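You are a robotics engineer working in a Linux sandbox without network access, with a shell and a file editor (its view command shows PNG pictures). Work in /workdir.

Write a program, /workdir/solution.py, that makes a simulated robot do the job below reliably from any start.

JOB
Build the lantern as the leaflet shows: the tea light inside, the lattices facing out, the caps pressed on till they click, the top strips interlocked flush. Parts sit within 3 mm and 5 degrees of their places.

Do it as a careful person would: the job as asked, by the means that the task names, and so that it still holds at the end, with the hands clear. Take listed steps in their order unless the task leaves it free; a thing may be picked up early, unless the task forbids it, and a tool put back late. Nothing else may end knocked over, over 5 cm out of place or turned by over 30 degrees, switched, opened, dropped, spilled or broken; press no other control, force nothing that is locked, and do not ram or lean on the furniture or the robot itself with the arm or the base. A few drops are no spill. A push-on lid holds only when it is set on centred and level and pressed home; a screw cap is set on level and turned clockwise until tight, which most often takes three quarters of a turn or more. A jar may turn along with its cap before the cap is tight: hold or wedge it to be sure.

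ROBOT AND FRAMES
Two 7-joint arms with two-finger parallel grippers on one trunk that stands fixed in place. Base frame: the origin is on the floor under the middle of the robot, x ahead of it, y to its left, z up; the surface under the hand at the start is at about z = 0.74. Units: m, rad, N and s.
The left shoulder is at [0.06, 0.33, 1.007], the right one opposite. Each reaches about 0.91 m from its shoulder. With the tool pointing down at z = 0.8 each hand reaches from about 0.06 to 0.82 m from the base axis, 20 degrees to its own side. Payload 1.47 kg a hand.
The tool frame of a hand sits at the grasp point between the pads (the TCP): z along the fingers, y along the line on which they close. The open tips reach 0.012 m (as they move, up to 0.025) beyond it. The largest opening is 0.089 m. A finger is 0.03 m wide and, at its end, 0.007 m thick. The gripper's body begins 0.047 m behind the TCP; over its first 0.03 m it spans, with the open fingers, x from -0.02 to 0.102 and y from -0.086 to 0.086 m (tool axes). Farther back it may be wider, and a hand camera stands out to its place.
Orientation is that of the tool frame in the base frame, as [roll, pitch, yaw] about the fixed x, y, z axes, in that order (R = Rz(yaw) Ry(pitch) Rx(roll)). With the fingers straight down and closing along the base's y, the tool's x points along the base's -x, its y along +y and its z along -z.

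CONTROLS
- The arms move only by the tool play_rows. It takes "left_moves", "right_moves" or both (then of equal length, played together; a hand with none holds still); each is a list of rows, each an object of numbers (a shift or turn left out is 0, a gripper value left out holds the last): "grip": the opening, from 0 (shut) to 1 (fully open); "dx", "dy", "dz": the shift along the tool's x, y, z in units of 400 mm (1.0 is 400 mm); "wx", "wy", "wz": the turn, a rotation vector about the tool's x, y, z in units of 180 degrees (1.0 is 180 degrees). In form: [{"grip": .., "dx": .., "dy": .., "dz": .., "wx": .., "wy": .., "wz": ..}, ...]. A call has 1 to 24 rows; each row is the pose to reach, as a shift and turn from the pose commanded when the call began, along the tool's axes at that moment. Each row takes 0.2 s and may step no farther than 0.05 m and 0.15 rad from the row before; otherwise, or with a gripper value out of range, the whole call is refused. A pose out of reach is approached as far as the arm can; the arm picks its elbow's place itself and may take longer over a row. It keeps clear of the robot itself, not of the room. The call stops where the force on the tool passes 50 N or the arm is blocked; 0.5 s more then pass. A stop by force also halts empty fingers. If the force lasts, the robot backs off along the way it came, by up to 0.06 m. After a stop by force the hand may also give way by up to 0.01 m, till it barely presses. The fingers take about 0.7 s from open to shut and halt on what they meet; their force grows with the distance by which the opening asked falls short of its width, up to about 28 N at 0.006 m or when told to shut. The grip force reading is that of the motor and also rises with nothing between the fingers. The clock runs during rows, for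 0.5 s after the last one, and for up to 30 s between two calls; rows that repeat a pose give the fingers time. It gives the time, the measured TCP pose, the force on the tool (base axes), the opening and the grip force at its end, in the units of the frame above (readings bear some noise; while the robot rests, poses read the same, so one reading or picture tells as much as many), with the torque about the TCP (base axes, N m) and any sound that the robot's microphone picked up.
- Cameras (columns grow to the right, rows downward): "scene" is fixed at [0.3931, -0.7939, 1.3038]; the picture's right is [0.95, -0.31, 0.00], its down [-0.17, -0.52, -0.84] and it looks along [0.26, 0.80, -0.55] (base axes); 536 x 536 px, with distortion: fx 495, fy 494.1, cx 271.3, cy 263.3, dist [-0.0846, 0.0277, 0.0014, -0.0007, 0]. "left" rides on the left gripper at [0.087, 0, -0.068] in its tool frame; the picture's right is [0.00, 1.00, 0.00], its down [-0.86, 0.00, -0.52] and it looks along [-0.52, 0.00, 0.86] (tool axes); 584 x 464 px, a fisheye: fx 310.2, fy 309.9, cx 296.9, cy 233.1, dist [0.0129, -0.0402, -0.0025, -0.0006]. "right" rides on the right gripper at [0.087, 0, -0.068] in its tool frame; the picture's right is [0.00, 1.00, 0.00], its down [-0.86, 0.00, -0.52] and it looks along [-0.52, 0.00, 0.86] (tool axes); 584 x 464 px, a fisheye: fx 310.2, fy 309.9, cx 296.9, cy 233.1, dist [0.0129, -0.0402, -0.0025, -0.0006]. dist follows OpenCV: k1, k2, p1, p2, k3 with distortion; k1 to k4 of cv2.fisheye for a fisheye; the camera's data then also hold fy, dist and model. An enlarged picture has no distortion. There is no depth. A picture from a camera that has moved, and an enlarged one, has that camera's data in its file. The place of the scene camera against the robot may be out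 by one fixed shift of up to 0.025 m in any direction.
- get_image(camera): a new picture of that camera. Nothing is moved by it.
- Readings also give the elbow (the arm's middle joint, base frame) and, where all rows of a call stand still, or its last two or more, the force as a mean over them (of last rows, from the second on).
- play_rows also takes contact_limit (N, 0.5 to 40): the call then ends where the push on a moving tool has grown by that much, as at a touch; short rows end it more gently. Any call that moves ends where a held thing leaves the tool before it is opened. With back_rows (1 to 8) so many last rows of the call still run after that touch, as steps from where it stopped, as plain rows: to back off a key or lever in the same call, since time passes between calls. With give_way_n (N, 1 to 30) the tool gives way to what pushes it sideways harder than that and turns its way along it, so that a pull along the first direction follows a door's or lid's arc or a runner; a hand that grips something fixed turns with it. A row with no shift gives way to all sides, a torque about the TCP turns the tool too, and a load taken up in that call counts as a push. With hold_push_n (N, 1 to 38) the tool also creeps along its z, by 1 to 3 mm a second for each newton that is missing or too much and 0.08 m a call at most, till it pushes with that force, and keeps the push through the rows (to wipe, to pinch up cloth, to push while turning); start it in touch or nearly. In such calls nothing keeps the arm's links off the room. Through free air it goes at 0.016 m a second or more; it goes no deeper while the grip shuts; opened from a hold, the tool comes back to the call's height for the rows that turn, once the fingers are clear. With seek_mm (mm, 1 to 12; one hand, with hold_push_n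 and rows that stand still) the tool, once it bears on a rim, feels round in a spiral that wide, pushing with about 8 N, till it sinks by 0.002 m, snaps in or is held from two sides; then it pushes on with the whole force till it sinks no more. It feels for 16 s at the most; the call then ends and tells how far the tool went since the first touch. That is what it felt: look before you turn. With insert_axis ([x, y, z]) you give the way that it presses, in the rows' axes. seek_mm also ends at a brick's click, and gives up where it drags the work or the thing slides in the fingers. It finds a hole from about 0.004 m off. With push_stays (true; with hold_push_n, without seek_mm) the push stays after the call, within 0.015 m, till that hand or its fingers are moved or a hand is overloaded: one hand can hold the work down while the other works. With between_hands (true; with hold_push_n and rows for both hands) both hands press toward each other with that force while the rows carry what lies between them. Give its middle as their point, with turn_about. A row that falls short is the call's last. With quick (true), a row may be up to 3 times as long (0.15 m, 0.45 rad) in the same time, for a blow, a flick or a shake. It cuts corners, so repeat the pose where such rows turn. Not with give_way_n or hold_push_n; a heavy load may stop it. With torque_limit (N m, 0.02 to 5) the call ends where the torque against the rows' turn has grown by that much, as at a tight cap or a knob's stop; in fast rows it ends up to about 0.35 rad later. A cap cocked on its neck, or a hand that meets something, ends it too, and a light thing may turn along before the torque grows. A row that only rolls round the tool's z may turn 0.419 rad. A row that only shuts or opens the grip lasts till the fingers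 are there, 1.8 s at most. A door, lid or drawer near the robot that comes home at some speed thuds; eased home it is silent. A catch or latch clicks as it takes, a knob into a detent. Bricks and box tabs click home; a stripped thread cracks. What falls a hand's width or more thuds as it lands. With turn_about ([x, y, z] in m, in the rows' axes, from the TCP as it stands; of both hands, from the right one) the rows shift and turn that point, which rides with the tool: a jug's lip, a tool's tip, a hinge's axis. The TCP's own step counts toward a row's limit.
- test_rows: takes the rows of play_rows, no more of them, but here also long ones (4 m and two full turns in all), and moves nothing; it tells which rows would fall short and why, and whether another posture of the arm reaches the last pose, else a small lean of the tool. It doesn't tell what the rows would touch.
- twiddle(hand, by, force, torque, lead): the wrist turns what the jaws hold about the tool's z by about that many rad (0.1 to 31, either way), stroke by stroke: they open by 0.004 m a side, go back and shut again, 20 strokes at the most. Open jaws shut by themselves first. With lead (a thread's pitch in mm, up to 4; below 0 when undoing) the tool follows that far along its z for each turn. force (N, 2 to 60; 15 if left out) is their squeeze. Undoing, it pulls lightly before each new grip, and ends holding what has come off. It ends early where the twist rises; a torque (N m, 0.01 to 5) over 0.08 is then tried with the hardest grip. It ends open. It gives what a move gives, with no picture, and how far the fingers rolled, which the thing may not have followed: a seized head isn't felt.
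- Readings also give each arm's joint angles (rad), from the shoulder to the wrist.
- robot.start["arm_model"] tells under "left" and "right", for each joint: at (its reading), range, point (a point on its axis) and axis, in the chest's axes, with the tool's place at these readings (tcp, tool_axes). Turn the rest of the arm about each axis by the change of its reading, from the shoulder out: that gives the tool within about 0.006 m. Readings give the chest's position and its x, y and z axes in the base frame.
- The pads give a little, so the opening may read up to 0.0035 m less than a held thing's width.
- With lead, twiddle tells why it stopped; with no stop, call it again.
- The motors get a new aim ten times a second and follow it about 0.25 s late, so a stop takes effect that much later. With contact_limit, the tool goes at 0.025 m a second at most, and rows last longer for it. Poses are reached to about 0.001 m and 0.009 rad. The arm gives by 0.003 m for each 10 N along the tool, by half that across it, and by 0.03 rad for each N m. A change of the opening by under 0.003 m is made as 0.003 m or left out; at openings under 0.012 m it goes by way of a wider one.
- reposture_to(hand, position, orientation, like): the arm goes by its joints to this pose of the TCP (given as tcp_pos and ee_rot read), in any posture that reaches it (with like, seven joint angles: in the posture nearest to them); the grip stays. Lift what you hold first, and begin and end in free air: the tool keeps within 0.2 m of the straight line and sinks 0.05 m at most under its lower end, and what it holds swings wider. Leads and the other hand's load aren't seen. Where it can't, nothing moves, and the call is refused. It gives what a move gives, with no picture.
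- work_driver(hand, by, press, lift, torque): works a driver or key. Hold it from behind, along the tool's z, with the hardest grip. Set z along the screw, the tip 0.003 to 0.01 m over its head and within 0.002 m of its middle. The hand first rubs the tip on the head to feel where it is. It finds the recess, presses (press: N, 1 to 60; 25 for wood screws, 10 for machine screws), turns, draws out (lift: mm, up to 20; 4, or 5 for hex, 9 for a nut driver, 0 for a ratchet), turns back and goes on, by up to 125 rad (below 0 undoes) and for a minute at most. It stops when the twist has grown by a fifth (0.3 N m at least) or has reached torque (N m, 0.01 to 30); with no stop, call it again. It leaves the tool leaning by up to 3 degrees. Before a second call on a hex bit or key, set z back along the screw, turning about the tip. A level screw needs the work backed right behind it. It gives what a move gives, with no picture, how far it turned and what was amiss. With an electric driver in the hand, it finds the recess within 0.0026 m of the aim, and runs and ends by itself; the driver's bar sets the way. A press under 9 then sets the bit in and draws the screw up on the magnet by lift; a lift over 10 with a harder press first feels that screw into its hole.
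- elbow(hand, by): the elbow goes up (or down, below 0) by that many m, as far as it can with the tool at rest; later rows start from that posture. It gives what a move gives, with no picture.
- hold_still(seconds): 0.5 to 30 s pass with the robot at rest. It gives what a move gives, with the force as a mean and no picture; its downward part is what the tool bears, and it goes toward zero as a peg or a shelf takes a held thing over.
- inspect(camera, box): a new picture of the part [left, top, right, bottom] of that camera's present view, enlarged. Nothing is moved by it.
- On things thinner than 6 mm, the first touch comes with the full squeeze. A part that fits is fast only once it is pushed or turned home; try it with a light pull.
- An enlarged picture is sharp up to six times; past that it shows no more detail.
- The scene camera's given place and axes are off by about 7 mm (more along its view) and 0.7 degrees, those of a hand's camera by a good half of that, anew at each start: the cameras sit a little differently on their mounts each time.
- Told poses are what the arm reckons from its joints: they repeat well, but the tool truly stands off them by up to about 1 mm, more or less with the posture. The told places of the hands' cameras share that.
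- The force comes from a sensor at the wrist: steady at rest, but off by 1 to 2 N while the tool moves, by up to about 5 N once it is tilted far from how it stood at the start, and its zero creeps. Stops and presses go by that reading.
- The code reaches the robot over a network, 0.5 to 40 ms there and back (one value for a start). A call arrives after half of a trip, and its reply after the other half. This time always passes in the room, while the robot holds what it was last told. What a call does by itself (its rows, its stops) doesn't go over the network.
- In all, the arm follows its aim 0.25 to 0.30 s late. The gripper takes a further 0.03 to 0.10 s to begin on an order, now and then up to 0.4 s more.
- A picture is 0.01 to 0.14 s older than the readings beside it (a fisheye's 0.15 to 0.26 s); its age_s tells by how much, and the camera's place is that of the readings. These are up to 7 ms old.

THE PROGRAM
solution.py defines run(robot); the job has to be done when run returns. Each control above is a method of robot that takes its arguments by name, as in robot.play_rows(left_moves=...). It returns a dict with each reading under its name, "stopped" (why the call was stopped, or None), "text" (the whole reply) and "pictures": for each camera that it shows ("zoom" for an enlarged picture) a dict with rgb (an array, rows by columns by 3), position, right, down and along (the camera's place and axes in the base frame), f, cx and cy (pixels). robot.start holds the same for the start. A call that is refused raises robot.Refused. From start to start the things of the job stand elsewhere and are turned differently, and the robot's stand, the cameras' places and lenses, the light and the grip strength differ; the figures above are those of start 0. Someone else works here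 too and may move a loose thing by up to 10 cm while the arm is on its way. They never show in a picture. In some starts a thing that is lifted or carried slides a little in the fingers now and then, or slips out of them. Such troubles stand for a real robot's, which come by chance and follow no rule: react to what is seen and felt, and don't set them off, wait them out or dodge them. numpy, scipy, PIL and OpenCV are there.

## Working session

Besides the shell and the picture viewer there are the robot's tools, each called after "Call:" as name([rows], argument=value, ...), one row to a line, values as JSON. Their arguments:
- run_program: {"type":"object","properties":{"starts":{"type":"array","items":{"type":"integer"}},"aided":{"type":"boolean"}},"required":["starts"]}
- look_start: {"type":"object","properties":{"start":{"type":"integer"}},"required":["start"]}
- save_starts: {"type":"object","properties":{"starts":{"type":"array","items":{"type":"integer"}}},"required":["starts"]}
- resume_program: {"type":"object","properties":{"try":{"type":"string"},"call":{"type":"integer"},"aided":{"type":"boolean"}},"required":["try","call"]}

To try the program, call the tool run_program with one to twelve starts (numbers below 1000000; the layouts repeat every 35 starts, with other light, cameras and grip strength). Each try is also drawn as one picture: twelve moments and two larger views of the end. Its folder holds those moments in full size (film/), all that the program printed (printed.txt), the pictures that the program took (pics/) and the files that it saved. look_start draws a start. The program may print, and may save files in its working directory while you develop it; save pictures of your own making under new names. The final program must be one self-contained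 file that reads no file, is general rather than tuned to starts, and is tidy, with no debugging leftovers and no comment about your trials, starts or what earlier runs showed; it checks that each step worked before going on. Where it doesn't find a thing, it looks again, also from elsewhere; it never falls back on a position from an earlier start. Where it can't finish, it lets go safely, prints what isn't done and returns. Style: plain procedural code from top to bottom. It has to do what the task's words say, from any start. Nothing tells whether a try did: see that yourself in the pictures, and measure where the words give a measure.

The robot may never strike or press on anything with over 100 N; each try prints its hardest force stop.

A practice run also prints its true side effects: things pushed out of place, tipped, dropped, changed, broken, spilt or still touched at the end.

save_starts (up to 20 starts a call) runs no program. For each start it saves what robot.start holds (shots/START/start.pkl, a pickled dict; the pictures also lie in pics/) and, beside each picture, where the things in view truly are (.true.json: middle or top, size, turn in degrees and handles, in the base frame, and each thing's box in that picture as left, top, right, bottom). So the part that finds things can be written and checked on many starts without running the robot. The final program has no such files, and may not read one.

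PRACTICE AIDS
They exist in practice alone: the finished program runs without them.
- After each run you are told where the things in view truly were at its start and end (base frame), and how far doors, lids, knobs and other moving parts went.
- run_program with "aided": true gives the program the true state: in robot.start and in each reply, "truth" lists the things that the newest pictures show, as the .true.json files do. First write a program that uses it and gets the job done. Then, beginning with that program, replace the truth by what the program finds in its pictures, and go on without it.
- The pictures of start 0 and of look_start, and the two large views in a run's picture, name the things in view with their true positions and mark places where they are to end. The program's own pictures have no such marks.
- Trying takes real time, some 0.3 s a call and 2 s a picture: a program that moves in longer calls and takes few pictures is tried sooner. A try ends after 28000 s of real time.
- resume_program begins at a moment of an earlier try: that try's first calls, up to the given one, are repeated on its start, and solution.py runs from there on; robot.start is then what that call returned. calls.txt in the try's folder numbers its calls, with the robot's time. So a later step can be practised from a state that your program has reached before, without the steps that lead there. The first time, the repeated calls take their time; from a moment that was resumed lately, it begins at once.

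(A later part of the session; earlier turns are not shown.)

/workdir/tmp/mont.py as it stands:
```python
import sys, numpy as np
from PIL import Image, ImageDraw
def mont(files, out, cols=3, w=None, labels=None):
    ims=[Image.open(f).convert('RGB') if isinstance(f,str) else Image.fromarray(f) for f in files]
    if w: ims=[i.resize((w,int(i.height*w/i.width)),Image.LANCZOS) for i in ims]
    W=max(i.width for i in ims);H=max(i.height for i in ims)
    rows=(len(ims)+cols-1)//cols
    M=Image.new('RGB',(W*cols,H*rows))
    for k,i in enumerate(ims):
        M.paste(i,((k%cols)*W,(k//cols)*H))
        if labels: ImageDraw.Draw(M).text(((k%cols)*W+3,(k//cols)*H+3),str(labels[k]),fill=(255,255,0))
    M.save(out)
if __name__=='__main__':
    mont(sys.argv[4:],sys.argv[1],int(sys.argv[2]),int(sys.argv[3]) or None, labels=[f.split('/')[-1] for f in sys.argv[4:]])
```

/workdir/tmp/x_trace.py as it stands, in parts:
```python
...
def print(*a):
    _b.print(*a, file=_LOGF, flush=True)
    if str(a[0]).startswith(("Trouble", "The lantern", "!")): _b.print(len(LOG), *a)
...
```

```bash
cd /workdir; cat src/k_lost.py
```

```text
# ---------------------------------------------------------------- finding a part that has gone astray

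COLOUR_LOW, COLOUR_STEP, COLOUR_BINS = np.array([-0.3, -1.0, -2.4]), np.array([0.04, 0.04, 0.2]), (40, 40, 20)
VOXEL = 4 * MM
OTHER_STRIP = {"lower strip": "upper strip", "upper strip": "lower strip"}
STRIP_OVER = pose(UP * 16 * MM, turn((np.pi, 0, 0)))


def sight_lines(picture):
    """The directions in which every second pixel looks."""
    rows, columns = np.indices(picture["rgb"].shape[:2])[:, ::2, ::2]
    offsets = np.dstack([columns - picture["cx"], rows - picture["cy"]])
    angles = np.linspace(0, 1.2, 200)
    radii = pixels(picture, np.c_[np.sin(angles), 0 * angles, np.cos(angles)])[:, 0] - picture["cx"]
    angle = np.interp(np.linalg.norm(offsets, axis=2), radii, angles)
    return np.dstack([unit(offsets) * np.sin(angle)[..., None], np.cos(angle)]) @ picture["camera"][:3, :3].T


def expected_view(picture):
    """What every second pixel should show, by all that is known: its distance, and a mask for each name of a thing."""
    eye, rays = picture["camera"][:3, 3], sight_lines(picture)
    depth = (cell["table"] - eye[2]) / np.minimum(rays[..., 2], -0.01)
    labels = on_table(eye + depth[..., None] * rays, 0).astype(int)
    things = [(k, [B]) for k, B in enumerate(cell["fixtures"])] + [("hand", placed(np.eye(4), picture["screens"], 0.004))]
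    things += [(part["kind"].split()[-1], solid(part)) for part in cell["parts"] if not part.get("lost")]
    names = ["beyond", "table"] + list({name: None for name, _ in things})
    for name, boxes in things:
        for T, half in boxes:
            way = T[:3, 3] - eye
            cone = rays @ way > np.sqrt(way @ way - half @ half) if way @ way > half @ half else np.ones_like(depth, bool)
            hits = ray_hits(eye, rays[cone], T, half)
            labels[cone] = np.where(hits < depth[cone], names.index(name), labels[cone])
            depth[cone] = np.minimum(hits, depth[cone])
    return depth, {name: labels == k for k, name in enumerate(names) if name != "hand"}


def colour_bins(picture):
    bins = np.clip((tints(picture)[::2, ::2, [0, 2, 3]] - COLOUR_LOW) / COLOUR_STEP, 0, np.array(COLOUR_BINS) - 1)
    return np.ravel_multi_index(np.moveaxis(bins.astype(int), -1, 0), COLOUR_BINS)


def learn_colours(pictures):
    """For each name of a thing, how common each colour is on it."""
    counts = {}
    for picture in pictures:
        bins = colour_bins(picture)
        for name, mask in expected_view(picture)[1].items():
            counts[name] = counts.get(name, 0) + np.bincount(bins[ndimage.binary_erosion(mask)], minlength=np.prod(COLOUR_BINS))
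    return {name: ndimage.gaussian_filter(count.reshape(COLOUR_BINS) / max(count.sum(), 1), (0.8, 0.8, 1.6)).ravel()
            for name, count in counts.items()}


def evidence(kind, pictures, points):
    """For points in space, from 1 if all pictures show this kind's colours there in place of the expected ones, to -1.
    The colours of the latest survey are expected too (the racks' emptied holes), if the part is too small to have tinged them."""
    own, latest = cell["colours"][kind.split()[-1]] + 5e-5, cell["latest colours"] if kind in SMALL else {}
    total, count = np.zeros(points.shape[:-1]), np.zeros(points.shape[:-1])
    for picture in pictures:
        (depth, masks), bins = expected_view(picture), colour_bins(picture)
        votes, counted = np.zeros(depth.shape), np.zeros(depth.shape)
        for name, mask in masks.items():
            usual = (cell["colours"][name] + latest.get(name, cell["colours"][name])) / 2
            vote = np.clip(np.log(own[bins] / (usual[bins] + 2e-5)) / 2.5, -1, 1)
            inner = ndimage.binary_erosion(mask, iterations=2)
            votes += np.where(inner, vote, np.minimum(vote, 0.2)) * mask
            counted += mask * (0.3 if name == "beyond" else 1.0)
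        votes *= np.where(votes < 0, 2, 1)
        for slab in (slice(k, k + 10) for k in range(0, len(points), 10)):
            local = apply(inverse(picture["camera"]), points[slab])
            uv = pixels(picture, local)
            shown = inside(picture, uv) & (local[..., 2] > 0.45 * np.linalg.norm(local, axis=-1))
            column, row = np.round(uv[shown] / 2).astype(int).T
            distance = np.linalg.norm(local[shown], axis=1)
            weight = counted[row, column] * (distance < depth[row, column]) * (0.3 / distance) ** 2
            total[slab][shown] += weight * votes[row, column]
            count[slab][shown] += weight
    return np.maximum((total - 0.2) / (count + 0.5), -1)


def grid(low, high, step):
    return np.stack(np.meshgrid(*(np.arange(a, b, step) for a, b in zip(low, high)), indexing="ij"), axis=-1)


def middle_of(kind):
    points = corners(SHAPES[kind]["boxes"])
    return (points.min(axis=0) + points.max(axis=0)) / 2


def size_of(kind):
    """How far a part reaches from its middle."""
    return np.linalg.norm(corners(SHAPES[kind]["boxes"]) - middle_of(kind), axis=1).max()


def body_points(kind, count=120):
    """Points spread through a part's solid, about its middle."""
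    boxes, random = SHAPES[kind]["boxes"], np.random.default_rng(0)
    volumes = np.array([half.prod() for _, half in boxes])
    chosen = random.choice(len(boxes), count, p=volumes / volumes.sum())
    return np.array([apply(boxes[k][0], boxes[k][1] * np.sin(random.uniform(-2, 2, 3))) for k in chosen]) - middle_of(kind)


def likely_spots(part, pictures):
    """The middles of the lumps of this part's colours that nothing accounts for, the likeliest first."""
    ground = map_points(cell["table"])[cell["area"]]
    points = grid(ground.min(axis=0) + UP * 0.003, ground.max(axis=0) + UP * 0.21, 1.5 * VOXEL)
    signs = evidence(part["kind"], pictures, points) * on_table(points, 0)
    labels, count = ndimage.label(signs > 0.25, np.ones((3, 3, 3)))
    index = np.arange(count) + 1
    spots = points[0, 0, 0] + 1.5 * VOXEL * np.reshape(ndimage.center_of_mass(signs, labels, index), (-1, 3))
    worth = np.sqrt(ndimage.sum(signs - 0.2, labels, index)) / (0.3 + np.linalg.norm(spots[:, :2] - part["pose"][:2, 3], axis=1))
    print("  spots", spots[np.argsort(-worth)[:3]].round(3).tolist(), np.sort(worth)[::-1][:3])
    return spots[np.argsort(-worth)]


def likely_poses(kind, pictures, spot):
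    """How well a part can fill what the pictures show near the spot, and the poses that do so: different ones of any
    slant, the best first, and then the best for each way in which it can rest on the table."""
    body, size, random = body_points(kind), size_of(kind), np.random.default_rng(0)
    step = min(VOXEL, size / 10)
    points = grid(spot - 1.5 * size - 0.02, spot + 1.5 * size + 0.02, step)
    signs = np.where(points[..., 2] < cell["table"], -1, evidence(kind, pictures, points))

    def filling(middles, turns):
        at = (middles[:, None] + body @ turns.transpose(0, 2, 1) - points[0, 0, 0]) / step
        return ndimage.map_coordinates(signs, np.moveaxis(at, -1, 0), order=1, cval=-1).mean(axis=1)

    def climb(middles, turns, shifts, swings, counts):
        scores = filling(middles, turns)
        for count, scale in zip(counts, (0.25, 0.15, 0.08, 0.04)):
            best = np.argsort(-scores)[:count]
            middles, turns, scores = middles[best], turns[best], scores[best]
            for _ in range(15):
                moved = middles + 0.6 * scale * size * random.normal(size=(count, 3)) * shifts
                turned = turn(scale * random.normal(size=(count, 3)) * swings) @ turns
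                new = filling(moved, turned)
                better = new > scores
                middles[better], turns[better], scores[better] = moved[better], turned[better], new[better]
        return [(scores[k], pose(middles[k] - turns[k] @ middle_of(kind), turns[k])) for k in np.argsort(-scores)]

    chance = np.maximum(ndimage.gaussian_filter(signs, 1).ravel(), 0) ** 2 + 1e-9
    middles = random.choice(points.reshape(-1, 3), 6000, p=chance / chance.sum())
    turns = Rotation.from_quat(random.normal(size=(6000, 4))).as_matrix()
    slanted, poses = climb(middles, turns, 1, 1, (1500, 600, 400, 300)), []
    top = slanted[0][0]
    for score, T in slanted:
        if score > top - 0.4 * max(top, 0.3) and len(poses) < 40 and all(np.linalg.norm(T[:3, 2] - other[:3, 2]) > 0.35 for other in poses):
            poses.append(T)
    for up in [UP, (1, 0, 0)] + [(0, 1, 0)] * (kind == "panel" or kind.endswith("strip")):
        rest = laid(kind, np.eye(4), np.array(up))
        lying = np.c_[middles[:1000, :2], np.full(1000, apply(rest, middle_of(kind))[2])]
        poses.append(climb(lying, turn(UP * random.uniform(0, 7, (1000, 1))) @ rest[:3, :3], 1 - UP, UP, (100, 60, 30, 20))[0][1])
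    print("  filling", top.round(2), len(poses))
    return top, poses


def poses_on_base(pictures):
    """Poses in which a post may lie on the base, where its colour does not give it away: those whose edges show best."""
    middle, found = apply(the_base()["pose"], UP * 0.022), []
    shifts = grid((-0.072, -0.072, 0), (0.073, 0.073, 0.001), 0.004).reshape(-1, 3) @ the_base()["pose"][:3, :3].T
    for yaw in np.arange(72) * 5 * DEG:
        T = shifted(resting("post", turn(UP * yaw) @ turn((0, np.pi / 2, 0)), middle[:2]), UP * 0.022)
        scores = np.zeros(len(shifts))
        for picture in pictures:
            points, normals, weights = (values[::3] for values in visible_edges(picture, SHAPES["post"], T, []))
            if len(points):
                scores += edge_values(picture, 0, project(picture, apply(T, points) + shifts[:, None]), normals) @ weights / weights.sum()
        found += [(scores[k], shifted(T, shifts[k])) for k in np.argsort(-scores)[:40]]
    poses = []
    for _, T in sorted(found, key=lambda guess: -guess[0]):
        if (len(poses) < 20 and not any(near(T, other, 0.008, 6 * DEG) for other in poses)
                and gaps([T], SHAPES["post"]["boxes"], obstacles())[0] > -0.004):
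            poses.append(T)
    return poses


def turned_over(kind, T):
    """Poses that fill nearly the same room as T."""
    quarters = {"post": [(0, 0, spin) for spin in (0.25, 0.5, 0.75, 1, 2, 3)] + [(2, 0, 0)], "panel": [(0, 1, 0)], "frame": [(2, 0, 0)]}.get(kind, [(2, 0, 0)])
    quarters += [(1, 0, 0), (-1, 0, 0)] * kind.endswith("strip")
    return [T @ pose(middle_of(kind), turn(np.array(quarter) * np.pi / 2)) @ pose(-middle_of(kind)) for quarter in quarters]


def fit_views(part, guess, pictures, search, level_only=False):
    """Fit a part that may lie in any way to several pictures in turn. Returns its pose and mean match."""
    kind, T, matches = part["kind"], guess, []
    swing = np.clip(0.12 / size_of(kind), 2, 8)
    spread = np.array([2, 2, 0.8, 0.15, 0.15, swing] if level_only else [2, 2, 2, swing, swing, 0.01 if kind in ROUND else swing])
    for scale, picture in itertools.product((1, 0.4), pictures):
        pivot = pose(apply(T, middle_of(kind)), None if level_only else T[:3, :3])
        T, match = fit_shape(picture, SHAPES[kind], T, scale * spread, screens_for(picture, part), pivot, search and scale == 1)
        matches.append(match)
    return T, np.mean(sorted(matches[len(pictures):])[-3:])


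def best_pose(part, guesses, pictures):
    """The pose that matches the pictures best, from among the guesses, their look-alikes and the rests near them; with its
    worth. A pose counts for less if it sinks into things, floats or is another part's, and for more if it lies squarely."""
    kind, others = part["kind"], obstacles(part)
    supports = [B for B in others if not any(B is sheet for sheet in cell["leaflet"])]
    taken = [apply(other["pose"], middle_of(other["kind"])) for other in cell["parts"]
             if other is not part and not other.get("lost") and other["kind"].split()[-1] == kind.split()[-1]]

    def worth(fit):
        T, match = fit
        sunk = cell["table"] - corners(placed(T, SHAPES[kind]["boxes"]))[:, 2].min()
        afloat = gaps([T], SHAPES[kind]["boxes"], supports)[0]
        buried = -gaps([T], SHAPES[kind]["boxes"], others)[0] * (abs(T[2, 2]) < 0.98)
        twin = any(np.linalg.norm(apply(T, middle_of(kind)) - middle) < min(0.1 * size_of(kind) + 0.002, 0.006) for middle in taken)
        return match - 40 * max(sunk - 0.003, afloat - 0.004, 0.4 * (buried - 0.006), 0) - twin + 0.05 * (settled(kind, T) is not T)

    fits = sorted((fit_views(part, T, pictures, False) for T in guesses), key=worth, reverse=True)
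    fits += [fit_views(part, T, pictures, True) for T in [T for T, _ in fits[:3]] + guesses[:3]]
    rests = [nearest_rest(kind, T) for T, _ in sorted(fits, key=worth, reverse=True)[:3]]
    fits += [fit_views(part, T, pictures, True, True) for T in rests + [T for T in guesses[-3:] if settled(kind, T) is not T]]
    best = max(fits, key=worth)
    for _ in range(3):
        before, best = best, max([best] + [fit_views(part, T, pictures, True) for T in turned_over(kind, best[0])], key=worth)
        if worth(best) < worth(before) + 0.02:
            break
    print("  fits", np.sort([worth(fit) for fit in fits])[::-1][:8], round(worth(best), 2))
    return best[0], worth(best)


def resting(kind, rotation, at=(0, 0)):
    """The pose of a part that rests on the table, turned like that, with its middle over that place."""
    lowest = (corners(SHAPES[kind]["boxes"]) @ rotation[2]).min()
    return pose(np.r_[at - (rotation @ middle_of(kind))[:2], cell["table"] - lowest], rotation)


def laid(kind, T, up):
    """The pose of a part at T that is let down on the table with this direction of its own upward."""
    up = T[:3, :3] @ up
    return resting(kind, turn(unit(np.cross(up, UP)) * np.arccos(np.clip(up[2], -1, 1))) @ T[:3, :3], apply(T, middle_of(kind))[:2])


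def nearest_rest(kind, T):
    ups = np.array([UP, unit(T[2, :3] * (1, 1, 0))]) if kind in ROUND else np.r_[np.eye(3), -np.eye(3)]
    return laid(kind, T, ups[np.argmax(ups @ T[2, :3])])


def settled(kind, T):
    """T, made exact if the part lies squarely on the table."""
    exact, points = nearest_rest(kind, T), corners(SHAPES[kind]["boxes"])
    return exact if np.linalg.norm(apply(exact, points) - apply(T, points), axis=1).max() < 2.7 * MM else T


def head_up(kind, T):
    """A panel is alike at both ends: of its two poses, the one that has the top end higher."""
    return T @ pose(2 * middle_of(kind), turn((0, np.pi, 0))) if kind == "panel" and T[2, 2] < 0 else T


def upright(part):
    return part["pose"][2, 2] > np.cos(0.3 * DEG)


def study(part, guess, surveyed=()):
    """Look from all sides at where the part may be. Returns the worth of its likeliest pose there, that pose and the pictures."""
    kind, spot, close = part["kind"], apply(guess, middle_of(part["kind"])), []
    part.update(lost=False, pose=guess)
    for way in np.arange(4) * np.pi / 2 + cell["surveys"]:
        try:
            hand = view_from(spot, 0.2 + 0.6 * size_of(kind), (0.6 * np.cos(way), 0.6 * np.sin(way), -1))
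            close.append(look(hand, corners([(pose(spot), np.array([1, 1, 0.3]) * (size_of(kind) + 0.035))])))
        except Trouble as trouble:
            print("Trouble:", trouble)
    part["lost"] = True
    if len(close) < 2:
        return 0.0, part["pose"], close
    guesses = [guess] + likely_poses(kind, close + list(surveyed), spot)[1]
    if kind == "post" and np.linalg.norm(spot - the_base()["pose"][:3, 3]) < 0.14:
        guesses[2:2] = poses_on_base(close)
    T, worth = best_pose(part, guesses, close)
    for picture in close:
        trace(picture, SHAPES[kind], screens_for(picture, part), T, T, worth, None)
    return worth, T, close


def adopt(part, worth, T, close, surveyed=()):
    """Take it that the part lies as study() has found, if that is sure enough; and tell its sides apart."""
    if worth < 0.72:
        return
    kind, T = part["kind"], head_up(part["kind"], T)
    if kind.endswith("strip") and T[2, 2] < -0.5:
        part["kind"], T = OTHER_STRIP[kind], T @ STRIP_OVER
    part.pop("notches", None)
    part.update(lost=False, pose=settled(kind, T))
    if kind == "post":
        tell_grooves(part, close)
    if kind == "panel":
        tell_lattice(part, showing(part, surveyed) or close)
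    print("found", part["kind"], round(worth, 2), apply(part["pose"], middle_of(kind)).round(4).tolist(), part["pose"][2, :3], part["pose"] is T)


def examine(part):
    """Find how a part lies that has been moved; it counts as lost if it is not about where it should be."""
    adopt(part, *study(part, part["pose"]))


def ground_cells(boxes, margin):
    """The map's cells under the boxes."""
    cells = np.zeros(MAP_SIZE, np.uint8)
    for B in boxes:
        at = np.round((corners(placed(np.eye(4), [B], margin))[:, :2] - MAP_CORNER) / MAP_STEP).astype(np.int32)
        cv2.fillConvexPoly(cells, cv2.convexHull(at[:, ::-1].copy()), 1)
    return cells > 0


def find_lantern(pictures):
    """Find the base anew by its footprint."""
    base, occupied = the_base(), occupancy(pictures, cell["table"] + 7 * MM) * cell["area"]
    loose = [B for part in cell["parts"] if not part.get("lost") and "seat" not in part for B in solid(part)]
    occupied[ground_cells(cell["fixtures"] + loose, 4 * MM) & (occupied > -0.5)] = 0
    T = take_footprint(occupied, "base", 0.55)
    if T is None:
        raise Trouble("the base is not to be found")
    turned = yaw_of(inverse(base["pose"]) @ T)
    move_lantern(T @ level(0, 0, 0, wrap(turned, np.pi / 2) - turned))
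    base["lost"] = False


def find_part(part, pictures):
    """Look closely at the places where the survey's pictures show something like the part, and at the base for a post."""
    kind, last_known, best = part["kind"], part["pose"], (0.0, part["pose"], [])
    fillings = [likely_poses(kind, pictures, spot) for spot in likely_spots(part, pictures)[:4]]
    guesses = [fillings[k][1][0] for k in np.argsort([0.2 * rank - filling for rank, (filling, _) in enumerate(fillings)])]
    if kind == "post":
        guesses.insert(1, shifted(resting(kind, turn((0, np.pi / 2, 0)), the_base()["pose"][:2, 3]), UP * 0.022))
    for guess in guesses:
        best = max(best, study(part, guess, pictures), key=lambda finding: finding[0])
        if best[0] > 0.9:
            break
    adopt(part, *best, pictures)
    if part["lost"]:
        part["pose"] = last_known
        raise Trouble("the %s is not to be found" % kind)


def find_again():
    """Survey the table anew for the parts that are not where they were."""
    pictures = survey()
    for part in cell["parts"]:
        points = apply(part["pose"], body_points(part["kind"]) + middle_of(part["kind"]))[None]
        bare = np.array([from_above(picture, tints(picture)[..., 1], points, -1)[0] for picture in pictures]) > 0.03
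        if "seat" not in part and (bare.sum(axis=0) >= 2).mean() > 0.4:
            part["lost"] = True
    if the_base().get("lost"):
        find_lantern(pictures)
    cell["latest colours"] = learn_colours(pictures)
    for part in [part for part in cell["parts"] if part.get("lost")]:
        find_part(part, pictures)
```

```bash
cd /workdir; cat src/h_look.py; sed -n 165,200p runs/035_start234/trace.txt
```

```text
# ---------------------------------------------------------------- looking

# Where the left hand surveys the table from: x, y, z, yaw in degrees, lean along x and y. The right hand mirrors them.
SURVEY = [(0.38, 0.54, 1.10, 0, 0.55, 0), (0.58, 0.56, 1.06, 100, 0.1, 0), (0.68, 0.46, 1.10, 0, 0.55, 0),
          (0.60, 0.30, 1.08, 80, 0.3, 0.35), (0.66, 0.18, 1.10, 0, 0.55, 0), (0.52, 0.14, 1.06, -100, 0, 0),
          (0.42, 0.16, 1.10, -100, 0, -0.5), (0.45, 0.33, 1.06, 0, -0.1, 0)]
KIT = {"base": 1, "light": 1, "post": 4, "panel": 4, "frame": 1, "cap": 4, "lower strip": 4}


def begin(robot):
    start = robot.start
    cell.update(robot=robot, reading=start, table=0.74, parts=[], fixtures=[], held={}, snaps=0, surveys=0, green=(-0.2, -0.1, 4.8),
                missed={hand: [] for hand in HANDS}, shoulder={}, mount={}, camera_fix={}, command={}, lens=start["pictures"], top=box(250, 1350, -1500, 1500, 640, 740))
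    for hand in HANDS:
        cell["shoulder"][hand] = np.array(start["chest position"]) + start["arm_model"][hand]["point"][0]
        cell["command"][hand] = tool(hand)
    for hand in HANDS:
        centre_wrist(hand)
        play(hand, between(hand, cell["command"][hand], PARKED[hand]), FULL_OPENING)


def centre_wrist(hand):
    """Rise clear of the table and roll the tool to the middle of the last joint's range."""
    model = cell["robot"].start["arm_model"][hand]
    roll = -cell["reading"][hand + "_joint angles"][6] * np.sign(np.dot(model["axis"][6], model["tool_axes"][2]))
    start = cell["command"][hand]
    rise = max(0.0, 1.09 - start[2, 3])
    play(hand, [shifted(start, UP * rise * f) for f in np.linspace(0.2, 1, 5)]
         + [shifted(start, UP * rise) @ level(0, 0, 0, roll * f) for f in np.linspace(0, 1, 16)[1:]])


def survey():
    """Picture the whole table with both hands, each time from other places, and set their cameras right by these pictures."""
    pictures, tables = [], []
    wander = np.random.default_rng(cell["surveys"]).uniform(-1, 1, 3) * (0.02, 0.03, 15) * (cell["surveys"] > 0)
    cell["surveys"] += 1
    for hand, side in (("right", -1), ("left", 1)):
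        own, mounts = [], []
        for x, y, z, yaw, lean_x, lean_y in np.array(SURVEY) + (wander[0], wander[1], 0, wander[2], 0, 0):
            travel(hand, aim((x, 0.065 + side * (y - 0.065), z), np.pi + side * yaw * DEG, (lean_x, side * lean_y)), FULL_OPENING)
            own.append(call("get_image", camera=hand)["pictures"][hand])
            own[-1]["screens"] = finger_screens(tool(hand), opening(hand))
            mounts.append(to_vector(inverse(tool(hand)) @ told_camera(own[-1])))
        cell["mount"][hand] = from_vector(np.mean(mounts, axis=0))
        cell["camera_fix"][hand], table = calibrate(own, cell["table"])
        pictures += own
        tables.append(table)
    if not cell["parts"]:
        cell["table"] = np.mean(tables)
    return pictures


def take_stock():
    """List what stands on the table."""
    pictures = survey()
    cell["parts"], cell["fixtures"] = find_things(pictures)
    missing = [kind for kind, count in KIT.items() for _ in range(count - len(of_kind(kind)))]
    if missing and (cell["surveys"] < 3 or not all(of_kind(kind) for kind in KIT)):
        raise Trouble("not seen: " + ", ".join(missing))
    cell["colours"] = cell["latest colours"] = learn_colours(pictures)
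    for strip in of_kind("lower strip"):
        tell_notches(strip, pictures)
    for post in of_kind("post"):
        tell_grooves(post, pictures)
    faces = [np.concatenate([roughness(panel, side, pictures) for panel in of_kind("panel")]) for side in (-1, 1)]
    cell["roughness"] = np.mean([values.mean() for values in faces if len(values)])
    for panel in of_kind("panel"):
        tell_lattice(panel, pictures)
    cell["parts"] += [dict(kind=kind, pose=the_base()["pose"], lost=True) for kind in missing]


def finger_screens(T, width):
    """The pieces of a hand that stand in its own camera's view."""
    boxes = gripper_boxes(width)
    return placed(T, boxes[:1] + boxes[6:], 0.8 * MM)


def corners(boxes):
    signs = np.array(list(itertools.product((-1, 1), repeat=3)))
    return np.concatenate([apply(T, signs * half) for T, half in boxes])


def look(hand, points):
    """A picture from the hand's camera as it stands, enlarged as far as these points allow."""
    lens = cell["lens"][hand]
    told, fix = tool(hand) @ cell["mount"][hand], cell["camera_fix"][hand]
    local = apply(inverse(told @ fix), points)
    uv, size = pixels(lens, local), np.array(lens["rgb"].shape[1::-1])
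    spare = np.minimum(lens["f"] * 0.01 / np.linalg.norm(local, axis=1)[:, None], 30)
    low, high = np.maximum((uv - spare).min(axis=0), 0), np.minimum((uv + spare).max(axis=0), size)
    half = max((high - low).max() / 2, 70)
    if half > 200:
        picture = call("get_image", camera=hand)["pictures"][hand]
    else:
        middle = np.clip((low + high) / 2, half, size - half)
        picture = call("inspect", camera=hand, box=np.r_[middle - half, middle + half].astype(int).tolist())["pictures"]["zoom"]
    told[:3, 3] = picture["position"]
    picture["camera"] = told @ fix @ inverse(told) @ told_camera(picture)
    picture["tool"] = told @ inverse(cell["mount"][hand])
    picture["screens"] = finger_screens(picture["tool"], opening(hand))
    return picture


def screens_for(picture, *parts):
    """All that may hide some of these parts."""
    close = [other for other in cell["parts"] if not other.get("lost") and not any(other is part for part in parts)
             and np.linalg.norm(other["pose"][:2, 3] - parts[0]["pose"][:2, 3]) < 0.25]
    return picture.get("screens", []) + [B for other in close for B in solid(other)] + cell["fixtures"]


def best_fit(picture, form, guess, spread, screens, pivot=None):
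    """Fit a shape near the guess, and search ever more widely as long as it matches badly. Returns its pose and match."""
    T, match = fit_shape(picture, form, guess, spread, screens, pivot, search=False)
    for scale, good in ((1, 0.97), (2.5, 0.8)):
        if match < good:
            other, other_match = fit_shape(picture, form, guess, scale * np.array(spread), screens, pivot)
            if other_match > match + 0.02 * scale:
                T, match = other, other_match
    trace(picture, form, screens, guess, T, match, pivot)
    return T, match


def better_fit(picture, form, T, match, guesses, spread, screens, pivot=None):
    """The pose and match given, unless a fit from one of the other guesses is clearly better."""
    for guess in guesses:
        other, other_match = fit_shape(picture, form, guess, spread, screens, pivot)
        if other_match > match + 0.04:
            T, match = other, other_match
    trace(picture, form, screens, guesses[0], T, match, pivot)
    return T, match


def trace(*a):
    pass


def showing(part, pictures):
    """The pictures that have the part in view, the nearest first."""
    middle = corners(solid(part)).mean(0)
    return sorted((picture for picture in pictures if inside(picture, project(picture, middle), 40)),
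                  key=lambda picture: np.linalg.norm(picture["camera"][:3, 3] - middle))


def tell_notches(part, pictures):
    """Weigh up whether a strip's notches face up or down. Returns whether that changed the belief."""
    if not part["kind"].endswith("strip"):
        return False
    for picture in showing(part, pictures)[:6]:
        screens = screens_for(picture, part)
        T, _ = fit_shape(picture, SHAPES[part["kind"]], part["pose"], (1.5, 1.5, 0.5, 0.2, 0.2, 1), screens, search=False)
        for kind, sign in (("lower strip", 1), ("upper strip", -1)):
            tried, _ = fit_shape(picture, SHAPES[kind], T, (0.7, 0.7, 0.3, 0.1, 0.1, 0.3), screens, search=False)
            points, normals, weights = visible_edges(picture, SHAPES[kind], tried, screens)
            if len(points):
                part["notches"] = part.get("notches", 0) + sign * (edges_found(picture, apply(tried, points), normals) - 0.6) @ weights
    before, part["kind"] = part["kind"], "lower strip" if part.get("notches", 0) >= 0 else "upper strip"
    print("  side", part["kind"], round(part.get("notches", 0)))
    return part["kind"] != before


def groove_votes(post, picture):
    """For each face of the post: above 0 if the picture shows a dark groove along it, below 0 if it shows none."""
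    screens, eye, votes = screens_for(picture, post), picture["camera"][:3, 3], np.zeros(4)
    T, _ = fit_shape(picture, SHAPES["post"], post["pose"], (1.5, 1.5, 0.5, 0.2, 0.2, 1), screens, search=False)
    grey = np.log(picture["rgb"].astype(np.float32).mean(2) + 8)
    z, y = np.mgrid[120:18:-2.0, -8:8.1:0.5]
    for k in range(4):
        face = T @ level(0, 0, 0, k * np.pi / 2)
        points = apply(face, np.dstack([np.full_like(y, 11), y, z]) * MM)
        uv, sight = project(picture, points), unit(eye - points[25, 16]) @ face[:3, :3]
        rows = (inside(picture, uv) & ~hidden(eye, points.reshape(-1, 3), screens).reshape(y.shape)).all(axis=1)
        if sight[0] > max(0.1, 0.58 * abs(sight[1])) and rows.sum() >= 12:
            profile = np.median(from_above(picture, grey, points, 0)[rows], axis=0)
            darker = min(profile[:7].mean(), profile[-7:].mean()) - profile[9:-9].min()
            width = abs(np.linalg.det([uv[25, -1] - uv[25, 0], unit(uv[30, 16] - uv[20, 16])]))
            votes[k] = np.clip((darker - 0.21) / 0.1, -1 if width > 9 else 0, 2)
    return votes


def tell_grooves(post, pictures):
    """Find which way a post's grooves face; where the pictures leave a doubt, look at the faces in question."""
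    votes = sum((groove_votes(post, picture) for picture in showing(post, pictures)), np.zeros(4))
    for attempt in range(4):
        margins = votes[:2] - votes[2:]
        print("  grooves", votes)
        if abs(margins).min() >= 1.9:
            break
        face = np.argmin(abs(margins))
        outward = post["pose"][:3, :3] @ turn(UP * (face * np.pi / 2 + 0.5 * (-1) ** attempt))[:, 0]
        outward *= np.sign(3 * outward[2] + (-outward[0] if attempt < 2 else outward[0]))
        hand = view_from(apply(post["pose"], UP * 0.08), 0.24, -outward - UP * 0.9)
        votes += 2 * groove_votes(post, look(hand, corners(solid(post))))
    post["pose"] = post["pose"] @ level(0, 0, 0, np.argmax(votes + np.roll(votes, -1)) * np.pi / 2)
    print("  post", np.argmax(votes + np.roll(votes, -1)))


def roughness(panel, side, pictures):
    """How full of edges the pictures show points on that face of a panel."""
    points = apply(panel["pose"], np.array([(x, 3.2 * side, z) for x in range(-36, 37, 6) for z in range(24, 112, 6)]) * MM)
    values = []
    for picture in pictures:
        eye, uv = picture["camera"][:3, 3], project(picture, points)
        shown = inside(picture, uv) & (unit(eye - points) @ panel["pose"][:3, 1] * side > 0.3)
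        column, row = uv[shown & ~hidden(eye, points, screens_for(picture, panel))].astype(int).T
        if "roughness" not in picture:
            picture["roughness"] = cv2.GaussianBlur(sum(directed_edges(picture)), (0, 0), 1.2)
        values.append(picture["roughness"][row, column])
    return np.concatenate(values)


def tell_lattice(panel, pictures):
    """Find which side of a panel has the lattice: it is full of edges, and the paper side is smooth."""
    front, back = (roughness(panel, side, pictures) - cell["roughness"] for side in (-1, 1))
    print("  lattice", round(front.sum()), len(front), round(back.sum()), len(back), cell["roughness"])
    if front.sum() < back.sum():
        panel["pose"] = panel["pose"] @ level(0, 0, 0, np.pi)


def view_from(point, distance, wanted, hands=HANDS):
    """Bring a camera to look at the point, as nearly along the wanted direction as the arms allow. Returns the hand."""
    options = []
    for hand in hands:
        mount = cell["mount"][hand]
        poses = np.array([aim((0, 0, 0), yaw, lean * np.array([np.cos(way), np.sin(way)]))
                          for yaw in np.arange(24) * np.pi / 12 for lean in (0.0, 0.2, 0.4, 0.6) for way in np.arange(8) * np.pi / 4])
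        cameras = poses @ mount
        poses = shifted(poses, point - distance * cameras[:, :3, 2] - cameras[:, :3, 3])
        moves = np.linalg.norm(poses[:, :3] - cell["command"][hand][:3], axis=(1, 2))
        eases = ease(hand, poses)
        scores = 0.1 * np.minimum(eases, 1) - np.linalg.norm(cameras[:, :3, 2] - unit(np.array(wanted)), axis=1) - 0.05 * moves
        options += [(score, hand, T) for score, T, e in zip(scores, poses, eases) if e > 0.1]
    others = obstacles()
    screens = [B for B in others if gaps([pose(point)], [box(*[-1, 1] * 3)], [B])[0] > 0.008]
    for _, hand, T in sorted(options, key=lambda option: -option[0]):
        if room(hand, [T], FULL_OPENING, others)[0] > 0.02 and not hidden((T @ cell["mount"][hand])[:3, 3], point[None], screens)[0]:
            travel(hand, T, FULL_OPENING)
            return hand
    raise Trouble("no place to look from")
  filling 0.18 10
  filling -0.22 43
  filling -0.24 43
  filling 0.33 5
  fits [0.97 0.96 0.96 0.96 0.96 0.96 0.96 0.93] 0.97
    #38 panel m=0.97 [ 0.  0.  0. -0. -0. -0.]
    #39 panel m=0.97 [ 0.  0.  0. -0. -0. -0.]
    #40 panel m=0.97 [ 0.  0.  0. -0. -0. -0.]
    #41 panel m=0.97 [ 0.  0.  0. -0. -0. -0.]
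  lattice 0 0 -131 287 0.62710494
found panel 0.97 [0.4894, 0.3292, 0.8101] [-1.    0.    0.03] True
regrip left 0.15 [0.49 0.39] [ 0.48 -0.01] [-0.  0. -1.]
    #42 panel m=0.91 [ 1.02  1.5  -0.33  0.14  0.19 -0.23]
  width 0.0059 [-0.1, 0.1, 0.3] 26.7
    #43 panel m=0.86 [ 0.66  0.54  2.91 -0.03 -0.02  0.17]
    #43 panel m=0.95 [ 2.6   0.49  3.61  0.05 -2.06  0.2 ]
  width 0.0059 [0.2, -0.2, 1.6] 26.9
panel left 3
    #44 lantern m=0.88 [ 0.8  -0.26 -0.55 -0.05 -0.05 -0.03]
    #44 lantern m=0.86 [-0.18 -0.07 -0.06  0.07  0.    0.23]
    #44 panel m=0.84 [-2.89  0.95 15.49  0.42  0.65 -0.31]
    #44 panel m=0.84 [-2.89  0.95 15.49  0.42  0.65 -0.31]
  align [-1.59 -0.49 14.56 10.84 -8.17  0.19]
    #45 lantern m=0.86 [-0.37  0.28 -0.79 -0.11  0.04 -0.03]
    #45 lantern m=0.87 [-0.22 -0.6   0.02  0.    0.01  0.3 ]
    #45 panel m=0.80 [ 0.16 -0.    3.22 -0.31  0.15  0.03]
    #45 panel m=0.91 [-1.73 -0.05  4.02 -0.29  1.28  0.11]
  align [  1.24  -0.79   3.81  -7.16 -25.43   2.67]
    #46 lantern m=0.85 [ 0.33 -0.02 -0.57 -0.06  0.02  0.01]
    #46 lantern m=0.85 [-0.13 -0.48 -0.05 -0.01  0.01  0.19]
    #46 panel m=0.90 [-0.5  -0.16  1.42  0.02  0.17  0.02]
  align [ 0.22 -0.45  2.04  0.58 -4.52  2.23]
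    #47 lantern m=0.88 [-0.07  0.13 -0.76  0.   -0.07  0.03]
    #47 lantern m=0.88 [-0.13 -0.34 -0.17  0.01  0.02 -0.03]
    #47 panel m=0.94 [-0.61 -0.08  0.18  0.1  -0.46 -0.03]
  align [-1.93  0.15 -1.64  3.74  7.7  -1.87]
```

View /workdir/runs/035_start234/film.png

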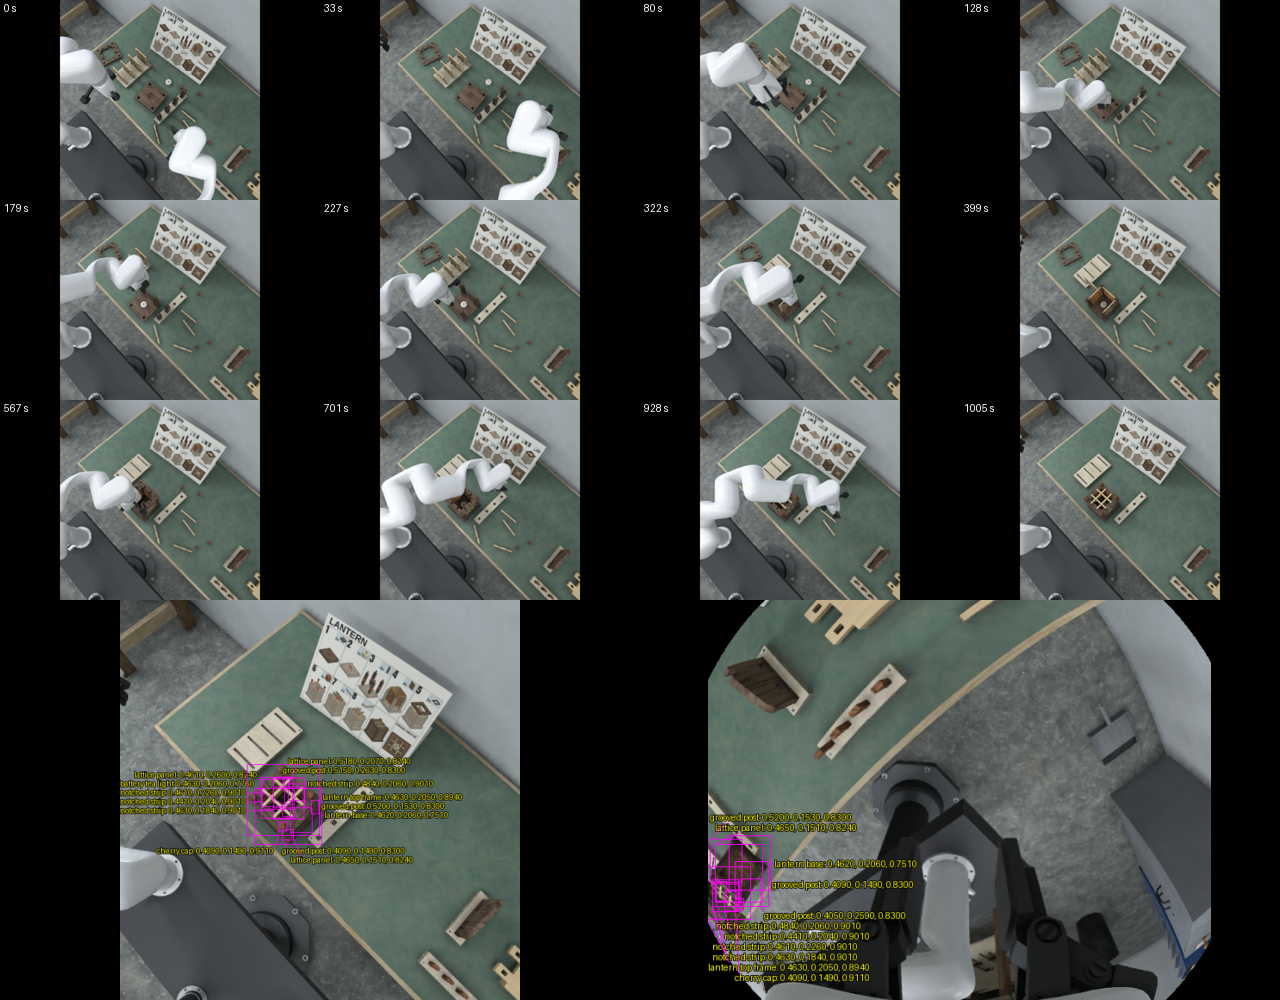

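```bash
cd /workdir; sed -n 200,222p runs/035_start234/trace.txt; python tmp/mont.py /tmp/m1.png 3 520 runs/035_start234/ov_04{2,3,4,7,9}.jpg runs/035_start234/ov_05{0,1,2,3}.jpg
```

```text
  align [-1.93  0.15 -1.64  3.74  7.7  -1.87]
    #48 lantern m=0.89 [ 0.35 -0.2  -0.09 -0.09 -0.09  0.02]
    #48 lantern m=0.89 [-0.17 -0.25 -0.08 -0.   -0.01  0.03]
    #48 panel m=0.88 [-1.05 -0.1   1.44  0.06 -0.23  0.02]
  align [0.51 0.8  1.66 3.13 1.53 0.36]
  down 3 4.0 [0.1, -0.3, 0.4]
    #49 lantern m=0.87 [-0.29  0.03 -0.71 -0.07 -0.17 -0.13]
    #49 lantern m=0.93 [-0.05 -0.03 -0.12 -0.08 -0.08 -0.  ]
    #49 panel m=1.00 [-0.08 -0.1  -0.3   0.12 -0.04 -0.18]
  seat 1.0 [-0.08 -0.1  -0.3   0.12 -0.04 -0.18]
== call 275 step t=550 wall=659
    #50 frame m=0.95 [-1.14 -2.17 -1.72  0.06  0.03 -0.46]
  width 0.0281 [-0.1, -0.1, 0.4] 27.5
frame left 0
    #51 lantern m=0.94 [-1.38  1.82 -1.3  -0.05  0.03  0.09]
    #51 frame m=0.99 [-0.28  0.36 -0.78  0.21  0.08  0.07]
  align [-1.01  0.37 -5.2  -2.45  0.62  3.94]
    #52 lantern m=0.93 [-0.21 -0.65 -1.56 -0.14  0.01 -0.15]
    #52 frame m=0.99 [-0.16  0.36 -0.87  0.17  0.11  0.03]
  align [ 0.29 -0.89 -0.7  -1.52 -0.49  0.76]
  down 3 0.9 [-0.4, -0.2, 0.7]
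    #53 lantern m=0.92 [ 0.38 -0.1  -0.46 -0.02 -0.06  0.22]
    #53 frame m=0.94 [-0.45 -0.27 -0.11  0.05 -0.15 -0.19]
```

View /tmp/m1.png

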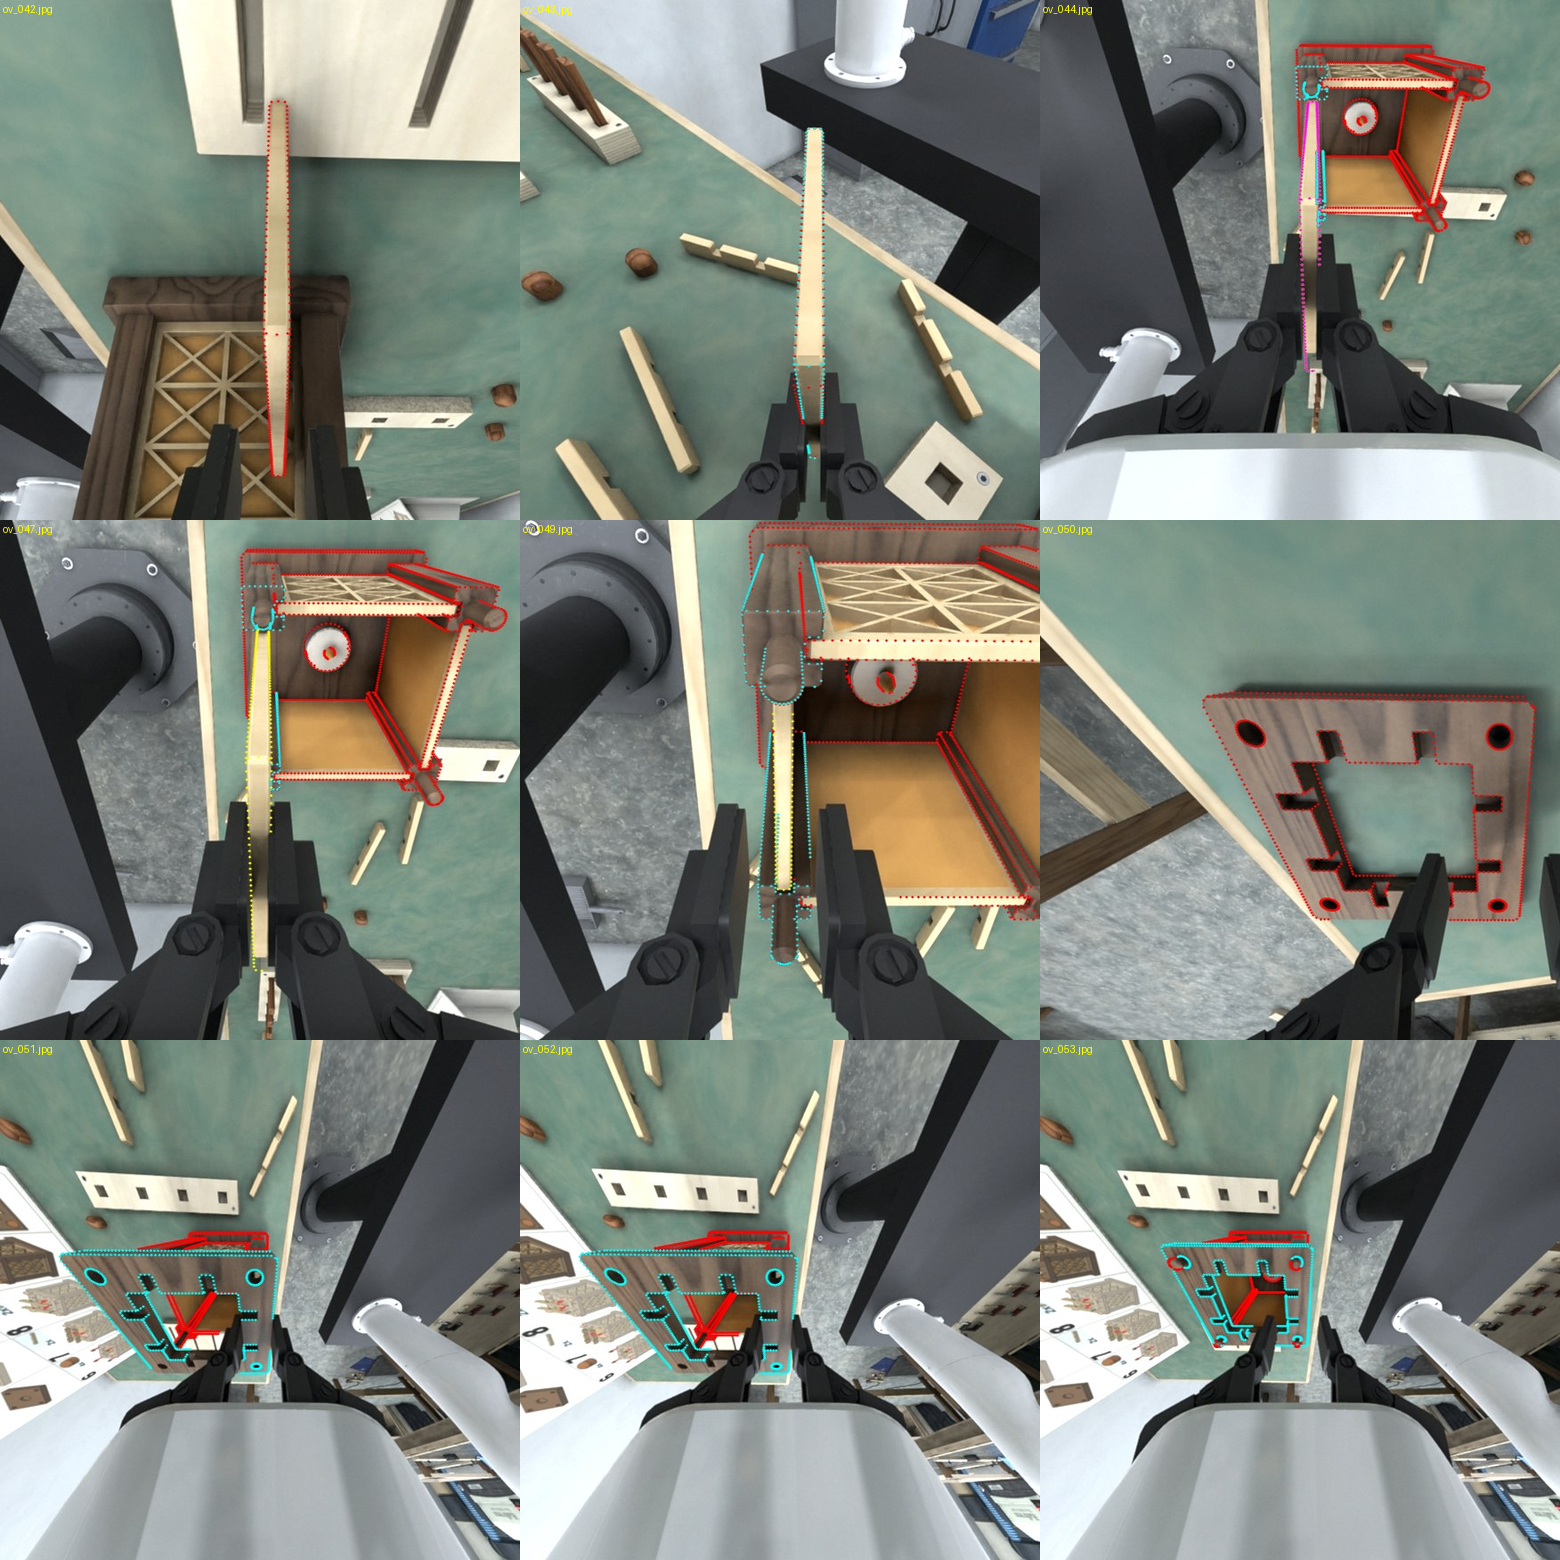

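```bash
cd /workdir; ls runs/035_start234/pics | grep png | tail -70 | tr '\n' ' '; python - <<'E'
from PIL import Image
im=Image.open('/workdir/runs/035_start234/film/11_1005s.png'); print(im.size)
E
```

```text
307_zoom.png 314_zoom.png 316_zoom.png 322_zoom.png 326_zoom.png 331_zoom.png 333_zoom.png 339_zoom.png 342_zoom.png 348_zoom.png 351_zoom.png 357_right.png 359_right.png 362_right.png 364_right.png 366_right.png 368_right.png 370_right.png 372_right.png 375_left.png 377_left.png 380_left.png 382_left.png 384_left.png 386_left.png 388_left.png 390_left.png 393_zoom.png 395_zoom.png 399_zoom.png 404_zoom.png 408_zoom.png 414_zoom.png 417_zoom.png 422_zoom.png 427_zoom.png 434_zoom.png 437_zoom.png 442_zoom.png 446_zoom.png 452_zoom.png 455_zoom.png 461_zoom.png 463_zoom.png 470_zoom.png 477_zoom.png 483_zoom.png 489_zoom.png 491_zoom.png 498_zoom.png 501_zoom.png 506_zoom.png 508_zoom.png 510_zoom.png 517_zoom.png 520_zoom.png 525_zoom.png 528_zoom.png 530_zoom.png 536_zoom.png 539_zoom.png 544_zoom.png 546_zoom.png 548_zoom.png 555_zoom.png 557_zoom.png 564_zoom.png 570_zoom.png 572_zoom.png 577_zoom.png (640, 400)
```

```bash
cd /workdir; python tmp/mont.py /tmp/m1.png 3 584 runs/035_start234/pics/{375,377,386,388,390}_left.png runs/035_start234/pics/370_right.png
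```

```text
(no output)
```

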